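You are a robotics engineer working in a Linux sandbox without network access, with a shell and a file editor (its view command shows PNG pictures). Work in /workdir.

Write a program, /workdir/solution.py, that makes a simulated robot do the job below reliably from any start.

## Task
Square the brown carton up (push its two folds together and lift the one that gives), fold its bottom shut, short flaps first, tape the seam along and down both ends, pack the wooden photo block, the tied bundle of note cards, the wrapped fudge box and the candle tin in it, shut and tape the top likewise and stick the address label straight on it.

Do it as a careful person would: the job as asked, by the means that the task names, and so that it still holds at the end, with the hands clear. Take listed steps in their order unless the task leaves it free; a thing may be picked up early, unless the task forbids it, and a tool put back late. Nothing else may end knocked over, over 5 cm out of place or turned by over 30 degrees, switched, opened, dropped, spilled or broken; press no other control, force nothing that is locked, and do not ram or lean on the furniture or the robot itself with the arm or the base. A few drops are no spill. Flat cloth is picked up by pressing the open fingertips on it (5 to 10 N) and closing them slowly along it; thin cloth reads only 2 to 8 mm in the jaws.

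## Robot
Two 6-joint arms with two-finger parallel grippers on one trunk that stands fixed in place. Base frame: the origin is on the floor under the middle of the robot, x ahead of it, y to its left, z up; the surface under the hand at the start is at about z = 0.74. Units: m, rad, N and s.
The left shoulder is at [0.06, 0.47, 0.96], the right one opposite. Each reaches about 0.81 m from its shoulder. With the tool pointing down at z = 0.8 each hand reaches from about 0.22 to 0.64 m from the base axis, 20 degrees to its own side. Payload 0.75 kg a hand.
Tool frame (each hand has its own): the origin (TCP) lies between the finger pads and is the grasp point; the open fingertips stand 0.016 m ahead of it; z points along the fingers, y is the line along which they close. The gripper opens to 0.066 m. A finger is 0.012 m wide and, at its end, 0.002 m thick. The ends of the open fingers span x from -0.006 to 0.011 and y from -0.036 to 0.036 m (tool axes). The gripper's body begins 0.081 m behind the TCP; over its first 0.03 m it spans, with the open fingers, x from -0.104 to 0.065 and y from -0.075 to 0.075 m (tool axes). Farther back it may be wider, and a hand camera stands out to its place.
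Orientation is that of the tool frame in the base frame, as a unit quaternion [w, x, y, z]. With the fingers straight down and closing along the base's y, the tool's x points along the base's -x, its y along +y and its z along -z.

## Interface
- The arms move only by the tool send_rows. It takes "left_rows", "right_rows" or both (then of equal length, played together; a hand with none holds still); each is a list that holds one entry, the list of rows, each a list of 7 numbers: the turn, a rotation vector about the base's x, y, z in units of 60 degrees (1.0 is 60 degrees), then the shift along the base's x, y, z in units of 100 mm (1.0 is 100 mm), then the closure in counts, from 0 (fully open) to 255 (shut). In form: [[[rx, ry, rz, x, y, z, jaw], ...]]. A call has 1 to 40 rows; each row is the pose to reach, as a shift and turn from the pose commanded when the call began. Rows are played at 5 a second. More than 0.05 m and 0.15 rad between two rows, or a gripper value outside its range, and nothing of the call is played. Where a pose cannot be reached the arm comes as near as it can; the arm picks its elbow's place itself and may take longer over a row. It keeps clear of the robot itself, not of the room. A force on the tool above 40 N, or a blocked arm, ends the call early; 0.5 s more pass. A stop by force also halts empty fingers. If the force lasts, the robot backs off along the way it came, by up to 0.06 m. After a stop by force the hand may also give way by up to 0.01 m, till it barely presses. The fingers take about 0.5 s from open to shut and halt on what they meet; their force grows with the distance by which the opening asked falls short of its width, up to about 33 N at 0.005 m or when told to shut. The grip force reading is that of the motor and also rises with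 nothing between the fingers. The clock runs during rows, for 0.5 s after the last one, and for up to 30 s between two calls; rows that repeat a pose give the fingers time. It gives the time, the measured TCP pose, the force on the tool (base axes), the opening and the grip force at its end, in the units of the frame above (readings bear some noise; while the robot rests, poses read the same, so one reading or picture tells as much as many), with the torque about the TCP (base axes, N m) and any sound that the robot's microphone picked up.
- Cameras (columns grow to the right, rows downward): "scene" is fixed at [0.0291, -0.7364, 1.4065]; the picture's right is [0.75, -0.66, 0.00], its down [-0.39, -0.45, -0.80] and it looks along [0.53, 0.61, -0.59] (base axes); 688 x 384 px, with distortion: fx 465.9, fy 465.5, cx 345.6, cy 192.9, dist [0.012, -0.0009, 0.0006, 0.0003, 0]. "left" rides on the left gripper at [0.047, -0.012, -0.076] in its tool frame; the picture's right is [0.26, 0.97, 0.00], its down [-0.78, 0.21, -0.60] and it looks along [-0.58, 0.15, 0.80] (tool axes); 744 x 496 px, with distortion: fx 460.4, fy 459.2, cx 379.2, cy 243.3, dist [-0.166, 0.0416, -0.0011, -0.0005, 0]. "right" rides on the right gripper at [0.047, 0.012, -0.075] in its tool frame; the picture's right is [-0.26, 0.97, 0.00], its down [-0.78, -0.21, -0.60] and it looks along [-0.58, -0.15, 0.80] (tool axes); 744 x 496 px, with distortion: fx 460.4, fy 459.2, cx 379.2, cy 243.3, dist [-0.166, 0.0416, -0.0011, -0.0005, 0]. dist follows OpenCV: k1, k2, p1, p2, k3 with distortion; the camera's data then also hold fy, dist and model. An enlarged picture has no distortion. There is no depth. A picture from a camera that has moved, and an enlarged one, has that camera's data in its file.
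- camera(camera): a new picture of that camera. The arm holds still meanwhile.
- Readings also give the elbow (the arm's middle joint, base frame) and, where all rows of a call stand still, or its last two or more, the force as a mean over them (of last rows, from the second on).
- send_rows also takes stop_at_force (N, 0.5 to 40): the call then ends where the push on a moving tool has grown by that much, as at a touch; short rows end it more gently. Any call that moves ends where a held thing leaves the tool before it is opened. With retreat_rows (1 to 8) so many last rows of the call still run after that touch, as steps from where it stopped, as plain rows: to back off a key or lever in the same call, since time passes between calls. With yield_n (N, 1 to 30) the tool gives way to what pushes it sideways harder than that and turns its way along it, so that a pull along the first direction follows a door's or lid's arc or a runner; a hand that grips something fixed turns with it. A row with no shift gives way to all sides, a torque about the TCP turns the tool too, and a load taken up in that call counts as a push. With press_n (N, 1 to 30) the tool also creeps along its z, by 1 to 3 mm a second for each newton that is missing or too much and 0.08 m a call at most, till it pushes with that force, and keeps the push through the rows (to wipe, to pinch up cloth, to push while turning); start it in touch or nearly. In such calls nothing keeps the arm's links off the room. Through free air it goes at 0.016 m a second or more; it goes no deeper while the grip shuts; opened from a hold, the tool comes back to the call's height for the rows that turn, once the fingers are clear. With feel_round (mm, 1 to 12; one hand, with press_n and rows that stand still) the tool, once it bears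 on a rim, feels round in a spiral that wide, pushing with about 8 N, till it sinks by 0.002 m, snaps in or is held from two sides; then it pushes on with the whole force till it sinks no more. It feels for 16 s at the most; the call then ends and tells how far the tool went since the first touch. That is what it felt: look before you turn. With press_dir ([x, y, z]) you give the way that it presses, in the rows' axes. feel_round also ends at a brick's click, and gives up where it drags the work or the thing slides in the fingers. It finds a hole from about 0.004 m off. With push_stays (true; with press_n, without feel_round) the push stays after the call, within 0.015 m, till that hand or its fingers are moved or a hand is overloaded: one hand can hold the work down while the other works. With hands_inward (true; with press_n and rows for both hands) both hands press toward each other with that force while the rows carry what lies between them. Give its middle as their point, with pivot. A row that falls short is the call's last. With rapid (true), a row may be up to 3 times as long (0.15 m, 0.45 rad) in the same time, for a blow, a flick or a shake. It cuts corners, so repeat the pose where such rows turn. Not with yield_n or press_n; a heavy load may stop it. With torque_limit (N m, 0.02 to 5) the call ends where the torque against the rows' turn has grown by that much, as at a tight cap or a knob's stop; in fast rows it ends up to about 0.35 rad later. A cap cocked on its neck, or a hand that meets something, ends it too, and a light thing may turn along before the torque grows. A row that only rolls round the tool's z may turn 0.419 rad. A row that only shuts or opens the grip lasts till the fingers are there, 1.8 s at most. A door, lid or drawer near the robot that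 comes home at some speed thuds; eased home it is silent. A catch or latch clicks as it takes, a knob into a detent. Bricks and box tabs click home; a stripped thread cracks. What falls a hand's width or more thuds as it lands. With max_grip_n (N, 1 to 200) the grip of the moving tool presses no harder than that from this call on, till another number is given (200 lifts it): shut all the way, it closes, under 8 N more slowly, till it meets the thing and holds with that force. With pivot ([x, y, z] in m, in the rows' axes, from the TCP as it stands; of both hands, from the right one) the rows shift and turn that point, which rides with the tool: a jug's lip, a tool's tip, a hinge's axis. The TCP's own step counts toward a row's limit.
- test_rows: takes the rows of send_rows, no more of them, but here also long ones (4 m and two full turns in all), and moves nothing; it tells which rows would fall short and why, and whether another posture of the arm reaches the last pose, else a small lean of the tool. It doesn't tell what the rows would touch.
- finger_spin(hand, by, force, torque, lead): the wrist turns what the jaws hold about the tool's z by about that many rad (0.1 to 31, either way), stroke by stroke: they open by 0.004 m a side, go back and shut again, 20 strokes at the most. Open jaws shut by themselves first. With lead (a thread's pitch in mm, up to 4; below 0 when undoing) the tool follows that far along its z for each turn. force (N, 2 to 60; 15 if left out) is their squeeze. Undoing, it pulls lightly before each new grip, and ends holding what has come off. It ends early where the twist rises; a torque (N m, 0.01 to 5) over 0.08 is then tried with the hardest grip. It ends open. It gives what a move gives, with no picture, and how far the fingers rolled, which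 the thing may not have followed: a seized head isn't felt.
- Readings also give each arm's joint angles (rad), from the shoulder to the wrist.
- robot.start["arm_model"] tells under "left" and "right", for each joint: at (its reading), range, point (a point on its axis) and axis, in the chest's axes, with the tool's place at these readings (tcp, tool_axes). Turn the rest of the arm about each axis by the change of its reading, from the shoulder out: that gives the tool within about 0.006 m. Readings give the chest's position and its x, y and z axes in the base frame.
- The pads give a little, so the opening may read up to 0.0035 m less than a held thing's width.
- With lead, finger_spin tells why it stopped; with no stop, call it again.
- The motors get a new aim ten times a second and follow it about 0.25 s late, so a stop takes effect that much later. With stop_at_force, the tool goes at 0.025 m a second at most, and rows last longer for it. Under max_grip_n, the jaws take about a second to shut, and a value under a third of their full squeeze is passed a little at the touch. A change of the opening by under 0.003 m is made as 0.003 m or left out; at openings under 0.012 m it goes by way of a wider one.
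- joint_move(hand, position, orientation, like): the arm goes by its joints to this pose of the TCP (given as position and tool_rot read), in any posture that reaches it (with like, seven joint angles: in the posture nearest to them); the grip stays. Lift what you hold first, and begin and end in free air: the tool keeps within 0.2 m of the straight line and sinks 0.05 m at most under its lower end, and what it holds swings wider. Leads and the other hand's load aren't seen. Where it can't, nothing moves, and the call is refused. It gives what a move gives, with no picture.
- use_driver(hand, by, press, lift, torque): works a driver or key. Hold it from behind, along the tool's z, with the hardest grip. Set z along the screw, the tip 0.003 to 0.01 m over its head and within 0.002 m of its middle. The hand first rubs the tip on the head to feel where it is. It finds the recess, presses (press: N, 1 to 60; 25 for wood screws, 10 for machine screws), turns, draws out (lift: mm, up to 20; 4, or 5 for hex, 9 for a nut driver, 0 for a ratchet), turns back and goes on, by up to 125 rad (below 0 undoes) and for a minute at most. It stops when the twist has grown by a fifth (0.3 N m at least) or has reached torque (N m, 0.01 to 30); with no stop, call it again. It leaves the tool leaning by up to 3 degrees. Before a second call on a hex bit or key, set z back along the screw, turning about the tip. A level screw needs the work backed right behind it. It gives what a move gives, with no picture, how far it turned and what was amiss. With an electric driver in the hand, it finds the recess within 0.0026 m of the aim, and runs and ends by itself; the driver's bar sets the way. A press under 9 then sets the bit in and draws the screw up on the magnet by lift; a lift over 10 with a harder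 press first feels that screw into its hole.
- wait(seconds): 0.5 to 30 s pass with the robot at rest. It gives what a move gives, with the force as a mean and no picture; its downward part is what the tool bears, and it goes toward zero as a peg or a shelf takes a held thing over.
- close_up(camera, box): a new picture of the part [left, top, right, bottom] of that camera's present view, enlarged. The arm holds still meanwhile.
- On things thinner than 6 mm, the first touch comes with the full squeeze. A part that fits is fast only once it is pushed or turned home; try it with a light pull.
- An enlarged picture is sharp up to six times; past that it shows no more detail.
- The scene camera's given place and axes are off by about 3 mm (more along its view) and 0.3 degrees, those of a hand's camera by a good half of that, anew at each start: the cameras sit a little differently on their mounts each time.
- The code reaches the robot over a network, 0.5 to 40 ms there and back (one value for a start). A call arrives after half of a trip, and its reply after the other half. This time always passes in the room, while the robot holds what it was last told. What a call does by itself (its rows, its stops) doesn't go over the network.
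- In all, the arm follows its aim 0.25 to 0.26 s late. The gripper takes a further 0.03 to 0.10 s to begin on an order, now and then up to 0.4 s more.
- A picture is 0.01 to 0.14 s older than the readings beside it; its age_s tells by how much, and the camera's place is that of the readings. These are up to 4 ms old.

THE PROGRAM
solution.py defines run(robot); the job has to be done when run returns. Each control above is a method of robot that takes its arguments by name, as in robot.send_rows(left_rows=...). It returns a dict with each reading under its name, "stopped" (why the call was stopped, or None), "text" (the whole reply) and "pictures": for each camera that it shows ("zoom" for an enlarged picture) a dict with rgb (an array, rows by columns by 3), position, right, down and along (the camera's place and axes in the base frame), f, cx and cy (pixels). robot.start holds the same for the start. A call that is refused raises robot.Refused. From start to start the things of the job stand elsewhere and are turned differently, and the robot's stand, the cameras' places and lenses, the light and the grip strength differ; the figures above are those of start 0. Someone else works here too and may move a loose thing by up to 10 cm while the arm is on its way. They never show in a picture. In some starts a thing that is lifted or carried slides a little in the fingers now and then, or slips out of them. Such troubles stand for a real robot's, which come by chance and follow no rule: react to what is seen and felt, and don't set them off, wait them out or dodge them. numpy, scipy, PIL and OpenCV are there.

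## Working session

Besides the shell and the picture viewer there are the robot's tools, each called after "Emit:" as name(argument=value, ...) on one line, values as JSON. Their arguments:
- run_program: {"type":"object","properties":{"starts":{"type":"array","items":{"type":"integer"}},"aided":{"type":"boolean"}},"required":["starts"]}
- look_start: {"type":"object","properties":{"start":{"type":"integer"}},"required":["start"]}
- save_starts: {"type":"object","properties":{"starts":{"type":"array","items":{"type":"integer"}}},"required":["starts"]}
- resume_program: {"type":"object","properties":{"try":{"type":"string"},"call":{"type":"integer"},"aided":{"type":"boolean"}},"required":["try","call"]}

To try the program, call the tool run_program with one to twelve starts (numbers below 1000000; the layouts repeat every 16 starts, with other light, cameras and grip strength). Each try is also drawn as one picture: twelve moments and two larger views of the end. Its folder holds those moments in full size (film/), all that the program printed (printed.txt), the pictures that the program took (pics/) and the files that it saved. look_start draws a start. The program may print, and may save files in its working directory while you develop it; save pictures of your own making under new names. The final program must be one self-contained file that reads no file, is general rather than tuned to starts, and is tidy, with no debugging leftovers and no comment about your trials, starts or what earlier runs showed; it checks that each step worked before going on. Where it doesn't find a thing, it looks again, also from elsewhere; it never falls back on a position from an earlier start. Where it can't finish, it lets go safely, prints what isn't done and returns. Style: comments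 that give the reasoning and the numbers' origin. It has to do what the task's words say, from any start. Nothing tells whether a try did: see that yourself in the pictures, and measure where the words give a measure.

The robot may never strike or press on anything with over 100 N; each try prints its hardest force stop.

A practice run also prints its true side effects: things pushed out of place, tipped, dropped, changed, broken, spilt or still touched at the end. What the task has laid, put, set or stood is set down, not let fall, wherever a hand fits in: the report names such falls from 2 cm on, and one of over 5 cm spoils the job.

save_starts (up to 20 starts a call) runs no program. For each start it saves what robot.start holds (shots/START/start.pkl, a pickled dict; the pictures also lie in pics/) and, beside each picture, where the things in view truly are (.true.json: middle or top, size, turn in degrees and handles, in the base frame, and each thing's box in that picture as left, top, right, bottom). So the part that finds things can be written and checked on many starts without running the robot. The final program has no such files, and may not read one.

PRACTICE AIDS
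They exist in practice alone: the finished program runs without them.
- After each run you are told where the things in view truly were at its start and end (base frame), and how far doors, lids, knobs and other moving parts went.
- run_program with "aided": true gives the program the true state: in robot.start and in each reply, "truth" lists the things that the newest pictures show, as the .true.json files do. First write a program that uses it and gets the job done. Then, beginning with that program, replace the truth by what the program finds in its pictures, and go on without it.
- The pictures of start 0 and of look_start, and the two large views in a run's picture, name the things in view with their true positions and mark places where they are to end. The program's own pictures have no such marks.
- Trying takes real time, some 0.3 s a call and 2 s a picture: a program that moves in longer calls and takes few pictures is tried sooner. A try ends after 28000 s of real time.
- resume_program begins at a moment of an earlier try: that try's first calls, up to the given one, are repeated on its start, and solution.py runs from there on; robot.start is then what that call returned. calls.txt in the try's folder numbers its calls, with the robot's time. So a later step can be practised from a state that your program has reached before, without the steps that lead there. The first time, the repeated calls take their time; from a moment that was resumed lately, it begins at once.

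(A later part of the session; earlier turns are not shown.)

```bash
cd /workdir; cat src/f_sight.py src/c_kin.py; cat ed.py; cat dall.sh; sed -n 1,200p dry.py
```

```text
# Colours as steps from the table's grey in the plane (log R/G, log B/G), where light and shadow look alike:
# the step's direction and spread in degrees, and the lengths at which it begins to count, counts fully, is too long.
PAINTS = {"card": (-57, 14, 0.10, 0.22, 0.8), "mint": (-147, 28, 0.03, 0.10, 0.5), "pink": (15, 25, 0.06, 0.16, 0.7),
          "purple": (62, 20, 0.08, 0.30, 1.6), "photo": (-96, 16, 0.08, 0.30, 2.0), "red": (-4, 16, 0.25, 0.60, 2.5),
          "orange": (-66, 16, 0.55, 0.85, 2.5), "slate": (120, 30, 0.015, 0.05, 0.25)}


def sample(image, uv, fill=0.0):
    """The image's values at the pixels uv."""
    flat = np.clip(uv, -9, 9999).astype(np.float32).reshape(-1, 2)
    rows = np.resize(flat, (len(flat) // 500 + 1, 500, 2))  # remap takes no side over 32767
    out = cv2.remap(image, rows, None, cv2.INTER_LINEAR, borderValue=(fill,) * 3)
    return out.reshape((-1,) + image.shape[2:])[:len(flat)].reshape(uv.shape[:-1] + image.shape[2:])


class Picture:
    """A view made ready for searching. `grey` is the table's colour in that camera, `hidden_by` what is in the way."""

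    def __init__(self, view, grey=(0, 0), hidden_by=()):
        self.view, self.eye, self.hidden_by = view, view.T[:3, 3], list(hidden_by)
        self.image = cv2.GaussianBlur(view.rgb.astype(np.float32), (0, 0), 0.8)
        free = ~finger_mask(view, 8) if view.arm else np.ones((view.h, view.w), bool)
        self.free = cv2.erode(free.astype(np.float32), np.ones((5, 5)), borderValue=0)
        log = np.log(cv2.GaussianBlur(self.image, (0, 0), 1.0) + 4)
        self.light = log[..., 1] - np.median(log[..., 1][free])
        self.chroma = log[..., ::2] - log[..., 1:2] - np.float32(grey)
        self.paints = {}

    def paint(self, name):
        """How much each pixel looks like that paint, 0 to 1."""
        if name not in self.paints:
            length = np.linalg.norm(self.chroma, axis=2)
            if name == "light":
                like = np.clip((self.light + 1.4) / 1.7, 0, 1)
            elif name == "edge":
                layers = np.dstack([self.light, 1.5 * self.chroma])
                slope = np.linalg.norm(np.dstack(np.gradient(layers, axis=(0, 1))), axis=2)
                like = cv2.GaussianBlur(np.clip(slope / 0.05 - 0.4, 0, 1), (0, 0), 1.5)
            else:
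                way, spread, some, full, most = PAINTS[name]
                off = wrap(np.arctan2(self.chroma[..., 1], self.chroma[..., 0]) / DEG - way, 360) / spread
                like = np.exp(-off ** 4 / 2) * np.interp(length, (some, full, most, most * 1.2), (0, 1, 1, 0))
            self.paints[name] = like.astype(np.float32)
        return self.paints[name]

    def pixels(self, points):
        """Where the points show, and whether they do."""
        uv = self.view.project(points)
        seen = (sample(self.free, uv) > 0.99) & ((points - self.eye) @ self.view.T[:3, 2] > 0.03)
        for solid in self.hidden_by:
            seen &= ~solid.hides(self.eye, points.reshape(-1, 3)).reshape(seen.shape)
        return uv, seen

    def contrast(self, ends, reach):
        """For pieces of line in the picture: their normals, and the edge strength at offsets along these."""
        along = ends[:, 1] - ends[:, 0]
        normal = np.c_[-along[:, 1], along[:, 0]] / (np.linalg.norm(along, axis=1, keepdims=True) + 1e-9)
        offsets = np.arange(-reach - 1, reach + 1.01, 0.5)
        points = ends[:, :1] + along[:, None] * np.linspace(0.1, 0.9, 7)[:, None]
        uv = points[:, :, None] + normal[:, None, None] * offsets[:, None]
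        # Averaging along the piece wipes out grain and print. Steps count relative to the brightness, so that
        # they are the same in a shadow; a step in colour counts more, as no shadow makes one.
        rgb = sample(self.image, uv).mean(1)
        step = (rgb[:, 4:] - rgb[:, :-4]) / (rgb[:, 4:] + rgb[:, :-4] + 24) * 2
        grey = step.mean(2)
        strength = np.sqrt(grey ** 2 + 4 * ((step - grey[..., None]) ** 2).sum(2))
        return normal, offsets[2:-2], strength * (sample(self.free, uv[:, 3, 2:-2]) > 0.99)


def table_grey(views):
    """The table's colour in these views of one camera: the commonest nearly grey colour at its level."""
    spots = np.stack(np.meshgrid(np.arange(0.3, 0.6, 0.004), np.arange(-0.6, 0.15, 0.004), [TABLE]), -1).reshape(-1, 3)
    colours = []
    for view in views:
        picture = Picture(view)
        uv, seen = picture.pixels(spots)
        colours.append(sample(picture.chroma, uv[seen])[sample(picture.light, uv[seen]) > -0.3])
    counts, r, b = np.histogram2d(*np.concatenate(colours).T, bins=(60, 40), range=((-0.3, 0.3), (-0.22, 0.18)))
    i, j = np.unravel_index(cv2.GaussianBlur(counts, (0, 0), 1.5).argmax(), counts.shape)
    return vec(r[i], b[j]) + 0.005


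def colour_match(pictures, spots, places):
    """For each place (x, y, yaw): how well the spots, a list of (paint, weight, points), look as they should."""
    score = np.zeros(len(places))
    for paint, weight, p in spots:
        points = spread_out(p, places)
        like, count = np.zeros(points.shape[:2]), np.zeros(points.shape[:2])
        for picture in pictures:
            uv, seen = picture.pixels(points)
            like += sample(picture.paint(paint), uv) * seen
            count += seen
        score += weight * like.sum(1) / (count.sum(1) + 0.15 * len(p))  # a place that is barely seen scores little
    return score


def search(pictures, spots, low, high, step):
    """The place between `low` and `high` with the best colour match, on finer and finer grids."""
    low, high, step = vec(*low), vec(*high), vec(*step)
    for _ in range(3):
        axes = [np.linspace(a, b, math.ceil((b - a) / d - 1e-6) + 1) for a, b, d in zip(low, high, step)]
        places = np.stack(np.meshgrid(*axes), -1).reshape(-1, 3)
        score = np.concatenate([colour_match(pictures, spots, places[i:i + 3000]) for i in range(0, len(places), 3000)])
        best = places[score.argmax()]
        low, high, step = best - step * (high > low), best + step * (high > low), step / 2.5
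    return best


def edge_misses(picture, variants, width, only=None, step=0.012):
    """Compare the edges of variants[0], a list of solids, with the picture, out to about `width` (m) beside them.

    Gives for each piece of edge in sight: how far off the picture shows it (pixels), how clearly (0 to 1), the
    width in pixels, and how far it moves in each of the other variants.
    """
    parts = variants[0]
    own = [part.edges(picture.eye, step)[:None if only is None or k in only else 0] / part.half
           for k, part in enumerate(parts)]
    index = np.repeat(np.arange(len(parts)), [len(e) for e in own])
    ends = np.array([np.concatenate([apply(q.T, e * q.half) for q, e in zip(v, own)]) for v in variants])
    uv, seen = picture.pixels(ends[0])
    middle = ends[0].mean(1)
    keep = seen.all(1) & (np.linalg.norm(uv[:, 1] - uv[:, 0], axis=1) > 3)
    for k, part in enumerate(parts):
        keep &= (index == k) | ~part.grown(-0.0005).hides(picture.eye, middle)
    if not keep.any():
        return np.zeros(0), np.zeros(0), np.zeros(0), np.zeros((0, len(variants) - 1))
    sigma = np.maximum(width * picture.view.K[0, 0] / np.linalg.norm(middle[keep] - picture.eye, axis=1), 1.2)
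    normal, offsets, strength = picture.contrast(uv[keep], math.ceil(min(2.5 * sigma.max(), 60)))
    peak = (strength >= np.roll(strength, 1, 1)) & (strength >= np.roll(strength, -1, 1))
    peak[:, [0, -1]] = False
    merit = peak * strength ** 2 / (strength ** 2 + 0.12 ** 2) * np.exp(-(offsets / sigma[:, None]) ** 2 / 2)
    rows, at = np.arange(len(merit)), np.clip(merit.argmax(1), 1, len(offsets) - 2)
    a, b, c = (strength[rows, at + k] for k in (-1, 0, 1))
    miss = offsets[at] + np.clip(0.25 * (c - a) / np.maximum(2 * b - a - c, 1e-6), -0.25, 0.25)
    moved = picture.view.project(ends[:, keep].mean(2))
    return miss, merit[rows, at], sigma, ((moved[1:] - moved[0]) * normal).sum(2).T


def edge_marks(pictures, parts, width, only=None):
    """For each piece of the parts' edges in sight, how clearly the pictures show it: 0 to 1."""
    return np.minimum(np.concatenate([edge_misses(picture, [parts], width, only)[1] for picture in pictures]) / 0.4, 1)


class Fit:
    """Fits the edges of model(p), a list of solids, to pictures, starting at a guess for p with this spread.

    The band in which edges are looked for shrinks from `reach` to about a pixel.
    """

    def __init__(self, pictures, model, guess, spread, reach=0.006):
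        guess, spread = np.array(guess, float), np.array(spread, float)
        self.p = guess.copy()
        for width in np.r_[np.geomspace(reach, 0.0012, 7), 0.0012]:
            variants = [model(self.p)] + [model(self.p + 1e-4 * e) for e in np.eye(len(guess))]
            H, g = np.diag(spread ** -2), (guess - self.p) / spread ** 2
            for picture in pictures:
                miss, merit, sigma, J = edge_misses(picture, variants, width)
                weighted = J.T * merit / sigma ** 2 / 1e-4
                H, g = H + weighted @ J / 1e-4, g + weighted @ miss
            self.p = self.p + np.linalg.solve(H, g)
        self.doubt = np.sqrt(np.diag(np.linalg.inv(H)))
        marks = edge_marks(pictures, model(self.p), 0.0012)
        self.support = marks.sum() / (len(marks) + 3)  # the share of the edges that show; little if few are in sight


class Chain:
    """Kinematics of one arm. Joint signs are those of the right arm; the left one's rolls are mirrored."""

    def __init__(self, model, chest, side):
        pts = np.array(model["point"], float)
        self.shoulder = pts[1] + chest
        self.sign = vec(1, 1, 1, 1, 1, 1) if side == "right" else vec(-1, 1, 1, -1, 1, -1)
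        self.upper = np.linalg.norm(pts[3] - pts[1])
        self.fore = np.linalg.norm(pts[5] - pts[3])
        self.hand = np.linalg.norm(np.array(model["tcp"]) - pts[5])
        self.crank = math.acos((pts[3] - pts[1])[2] / self.upper) - model["at"][1]
        limits = np.delete(np.array(model["range"], float), 2, 0)
        self.low, self.high = limits[:, 0], limits[:, 1]

    def links(self, q):
        """Elbow, wrist, the tool's pose and the six joint axes."""
        R1 = rot_z(q[0])
        elbow = self.shoulder + (R1 @ rot_y(q[1] + self.crank))[:, 2] * self.upper
        R3 = R1 @ rot_y(q[1] + q[2])
        wrist = elbow + R3[:, 2] * self.fore
        R4 = R3 @ rot_z(q[3])
        R6 = R4 @ rot_y(q[4]) @ rot_z(q[5])
        axes = np.array([Z, R1[:, 1], R1[:, 1], R3[:, 2], R4[:, 1], R6[:, 2]])
        return elbow, wrist, pose(wrist + R6[:, 2] * self.hand, R6), axes

    def fk(self, q):
        return self.links(q)[2]

    def ik(self, T, flip=False):
        """Elbow-up joint angles for a tool pose, or None out of reach. `flip` bends the wrist the other way."""
        d = T[:3, 3] - T[:3, 2] * self.hand - self.shoulder
        q1, r, far = math.atan2(d[1], d[0]), math.hypot(d[0], d[1]), math.sqrt(d @ d)
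        c = (far ** 2 - self.upper ** 2 - self.fore ** 2) / (2 * self.upper * self.fore)
        if abs(c) > 1:
            return None
        bend = math.acos(c)
        q2 = math.atan2(r, d[2]) - math.atan2(self.fore * math.sin(bend), self.upper + self.fore * c) - self.crank
        q3 = bend + self.crank
        W = (rot_z(q1) @ rot_y(q2 + q3)).T @ T[:3, :3]
        q4, q5, q6 = math.atan2(W[1, 2], W[0, 2]), math.acos(max(-1, min(1, W[2, 2]))), math.atan2(W[2, 1], -W[2, 0])
        return vec(q1, q2, q3, wrap(q4 + math.pi), -q5, wrap(q6 + math.pi)) if flip else vec(q1, q2, q3, q4, q5, q6)

    def margin(self, q):
        """Smallest distance to a joint limit; a straight elbow and a straight wrist count as limits."""
        if q is None:
            return -1.0
        return min((q - self.low).min(), (self.high - q).min(), q[2] - self.crank - 0.2, abs(q[4]) - 0.15)

    def weight_torques(self, q, load=0.0, at=(0, 0, 0)):
        """Joint torques from gravity, with rough link masses for an arm of this size and a load in the hand."""
        elbow, wrist, T, axes = self.links(q)
        joints = np.array([self.shoulder, self.shoulder, elbow, wrist, wrist, wrist])
        lumps = [(0.8, 0.3 * self.shoulder + 0.7 * elbow, 2), (1.1, (elbow + wrist) / 2, 3),
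                 (1.0, apply(T, (-0.008, 0, -0.125)), 6), (load, apply(T, at), 6)]
        torque = np.zeros(6)
        for mass, p, n in lumps:
            arm = p - joints[:n]
            torque[:n] += 9.81 * mass * (axes[:n, 1] * arm[:, 0] - axes[:n, 0] * arm[:, 1])
        return torque

    def push_torques(self, q, force, at):
        """Joint torques that exert `force` at the point `at` (tool axes)."""
        elbow, wrist, T, axes = self.links(q)
        joints = np.array([self.shoulder, self.shoulder, elbow, wrist, wrist, wrist])
        return (axes * np.cross(apply(T, at) - joints, force)).sum(1)
def sub(f,a,b):
    f='/workdir/src/'+f; s=open(f).read(); assert s.count(a)==1,(f,s.count(a),a); open(f,'w').write(s.replace(a,b))
def between(f,a,b,new):
    f='/workdir/src/'+f; s=open(f).read(); i=s.index(a); j=s.index(b,i) if b else len(s); open(f,'w').write(s[:i]+new+s[j:])
#!/bin/bash
# dry run of many layouts in two processes
export OMP_NUM_THREADS=1 OPENBLAS_NUM_THREADS=1; cd /workdir
A=(); B=(); i=0; for n in "$@"; do if (( i%2 )); then B+=($n); else A+=($n); fi; i=$((i+1)); done
OUT=v/a.png python3 dry.py ${A[@]} > v/a.txt 2>&1 &
OUT=v/b.png python3 dry.py ${B[@]} > v/b.txt 2>&1; wait; cat v/a.txt v/b.txt | grep -v "right box 0.00[0-3]  @pu" | cut -c1-220
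# kinematic dry run over the stored layouts
from lib import *
import traceback,builtins
db=pickle.load(open('/workdir/db.pkl','rb'))
def where():
    f=sys._getframe(); names=[]
    while f:
        if '/src/' in f.f_code.co_filename and f.f_code.co_filename[-11:] not in('rc/d_arm.py',): names.append(f'{f.f_code.co_name}:{f.f_lineno}')
        f=f.f_back
    return '<'.join([n for n in names if not n.startswith(('attempt','<'))][:3])
class Dry(Bench):
    verbose=False; calls=0; rows=0; pics=0; moves=0
    def call(s,name,**kw): s.calls+=1; s.heard='snap rip'; return {}
    def picture(s,arm,subject): s.pics+=1; return None
    def settle(s,*a,**k): pass
    def feel(s,arm,way,most=0): s.shift(arm,Z*(TABLE-min(apply(arm.goal,finger_skin(arm.jaw))[:,2])))
    def jump(s,arm,q): arm.flip=q[4]<0; arm.command(arm.chain.fk(q)); arm.q_read=arm.q_goal-arm.offset
    def hold(s,*a): s.moves+=1; Bench.hold(s,*a)
    def recover(s,why): print('   RETRY',why); Bench.recover(s,why)
    def play(s,paths,jaws=None,pushes=None,**kw):
        n=max(len(p) for p in paths.values()); s.calls+=1; s.rows+=n; worst={}; s.heard='snap rip'
        def note(k,v,lim,x=''):
            if v<lim and v<worst.get(k,(9,))[0]: worst[k]=(v,x)
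        for a,j in (jaws or {}).items():
            if a.thing is None:
                a.width=j
                if j==SHUT and 'max_grip_n' in kw:
                    ys=np.arange(-a.jaw/2,a.jaw/2,0.0005); P=apply(a.goal,np.c_[0*ys,ys,0*ys+0.008]); inside=np.min([q.distance(P) for q in s.solids(s.wares+[s.box])+(put(s.gun.parts,s.gun.T) if s.gun.place is not None else [])],axis=0)<0
                    a.width=inside.sum()*0.0005
            a.jaw=j
        for i in range(n):
            for a,p in paths.items():
                q0=a.q_goal; a.command(p[min(i,len(p)-1)]); q=a.q_goal; a.q_read=q-a.offset
                note(a.side+' jump',-np.abs(q-q0).max(),-0.4,np.round(q,2)); note(a.side+' ease',a.ease(a.goal,a.flip),0.04,np.round(q,2))
            for a in paths:
                P=a.skin(a.q,round(a.width,3)); w=where()
                note(a.side+' other arm',clearance(P,s.other(a).solids),0.008); note(a.side+' trunk',clearance(P,TRUNK),0.02); note(a.side+' backdrop',clearance(P,s.backdrop),0.008)
                if a.thing is not s.gun: note(a.side+' table',P[:,2].min()-TABLE,-0.004)
                if 'take_gun' not in w and 'return_gun' not in w: note(a.side+' gun',clearance(P,s.solids([s.gun])),0.008)
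                if 'take_label' not in w: note(a.side+' feeder',clearance(P,s.solids([s.label])),0.006)
                for t in s.wares:
                    if t.place is not None and np.linalg.norm(t.place[:2]-a.tip[:2])>0.02: note(a.side+' '+t.name,clearance(P,t.solids),0.003)
                if s.box and 'shove' not in w and 'turn_over' not in w:
                    Q=apply(a.goal,np.r_[HAND_SKIN,finger_skin(round(a.width,3),0.03)]); note(a.side+' box',clearance(Q,s.box.solids[:4] if 'flaps' in w or 'tape_seam' in w else s.box.solids),0.003)
        for k,(v,x) in worst.items():
            if (k,where()) not in s.said: s.said.add((k,where())); print(f'   {k} {v:.3f} {x} @{where()}')
import lib; lib.check_tape=lambda b:None
class _Fit:
    def __init__(s,pics,model,guess,*a): s.p=np.zeros(len(guess)); s.support=1
lib.Fit=_Fit
_pr=lib.plan_raising
def _pr2(b,box):
    r=_pr(b,box)
    if box is b.box: print('   raising',r)
    return r
lib.plan_raising=_pr2
Thing.check=lambda s,*a,**k:True; Box.find=lambda s,*a,**k:True
def make(n,seed=None):
    b=Dry(FakeRobot(pickle.load(open(f'/workdir/shots/{n}/start.pkl','rb')))); L=db[n]; b.said=set(); rng=np.random.default_rng(n if seed is None else seed)
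    for a in b.arms:
        a.offset=rng.normal(0,1,6)*ARM_SPREAD[:6]; a.rest(); a.command(PARK[a.side]); a.q_read=a.q_goal-a.offset
    for t in b.wares+[b.flat,b.gun,b.label]:
        t.place=L[t.name].copy()
        if seed is not None: t.place+=rng.normal(0,1,3)*(0.003,0.003,0.02)
    b.wares[3].place[2]=0
    import lib
    vals=[L['front'],L['edge'],L['back']]; lib.straight_edge=lambda *a:(vals.pop(0),1); find_things(b,None,None)
    return b
def draw(b,title):
    im=np.full((220,400,3),255,np.uint8); S=340; px=lambda p:(int((0.43-p[1])*S),int((0.8-p[0])*S))
    cv2.rectangle(im,px((b.front,b.edge)),px((0.9,b.edge-1)),(200,200,200))
    for p in b.wanted[::2]: cv2.circle(im,px(p),0,(255,200,200))
    for t,col in [(w,(0,140,0)) for w in b.wares]+[(b.flat,(150,90,0)),(b.box,(150,90,0)),(b.gun,(255,0,0)),(b.label,(0,0,0))]:
        for q in b.solids([t]): cv2.polylines(im,[cv2.convexHull(np.array([px(p) for p in q.skin(0.01)]))],True,col,1,cv2.LINE_AA)
    cv2.putText(im,title,(5,15),0,0.5,(0,0,0)); return im
def one(n,seed=None,upto=99):
    b=make(n,seed); t0=time.time(); print('layout',n,flush=True); ims=[]
    try:
        for k,act in enumerate([a for _,acts in STEPS for a in acts][1:upto]):
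            act(b)
            if act is plan_spots: print('   ',{k:np.round(np.multiply(v,(1,1,1/DEG,1/DEG)[:len(v)]),3).tolist() for k,v in b.spots.items()})
            if act in(clear_table,square_up,turn_over,open_up): ims.append(draw(b,f'{n} {act.__name__}'))
    except Failed as e: print('   FAILED',e,[f'{f.name}:{f.lineno}' for f in traceback.extract_tb(e.__traceback__)][1:]); ims.append(draw(b,f'{n} FAILED'))
    print(f'    calls {b.calls} rows {b.rows} pics {b.pics} picks {b.moves} cpu {time.time()-t0:.0f}',flush=True)
    return (ims+[ims[-1]*0]*4)[:4]
if __name__=='__main__':
    ims=[]
    for a in sys.argv[1:]: ims+=one(int(a)%16,int(a) if int(a)>15 else None)
    tile(ims,4,f=os.environ.get('OUT','/workdir/v/m.png'))
```

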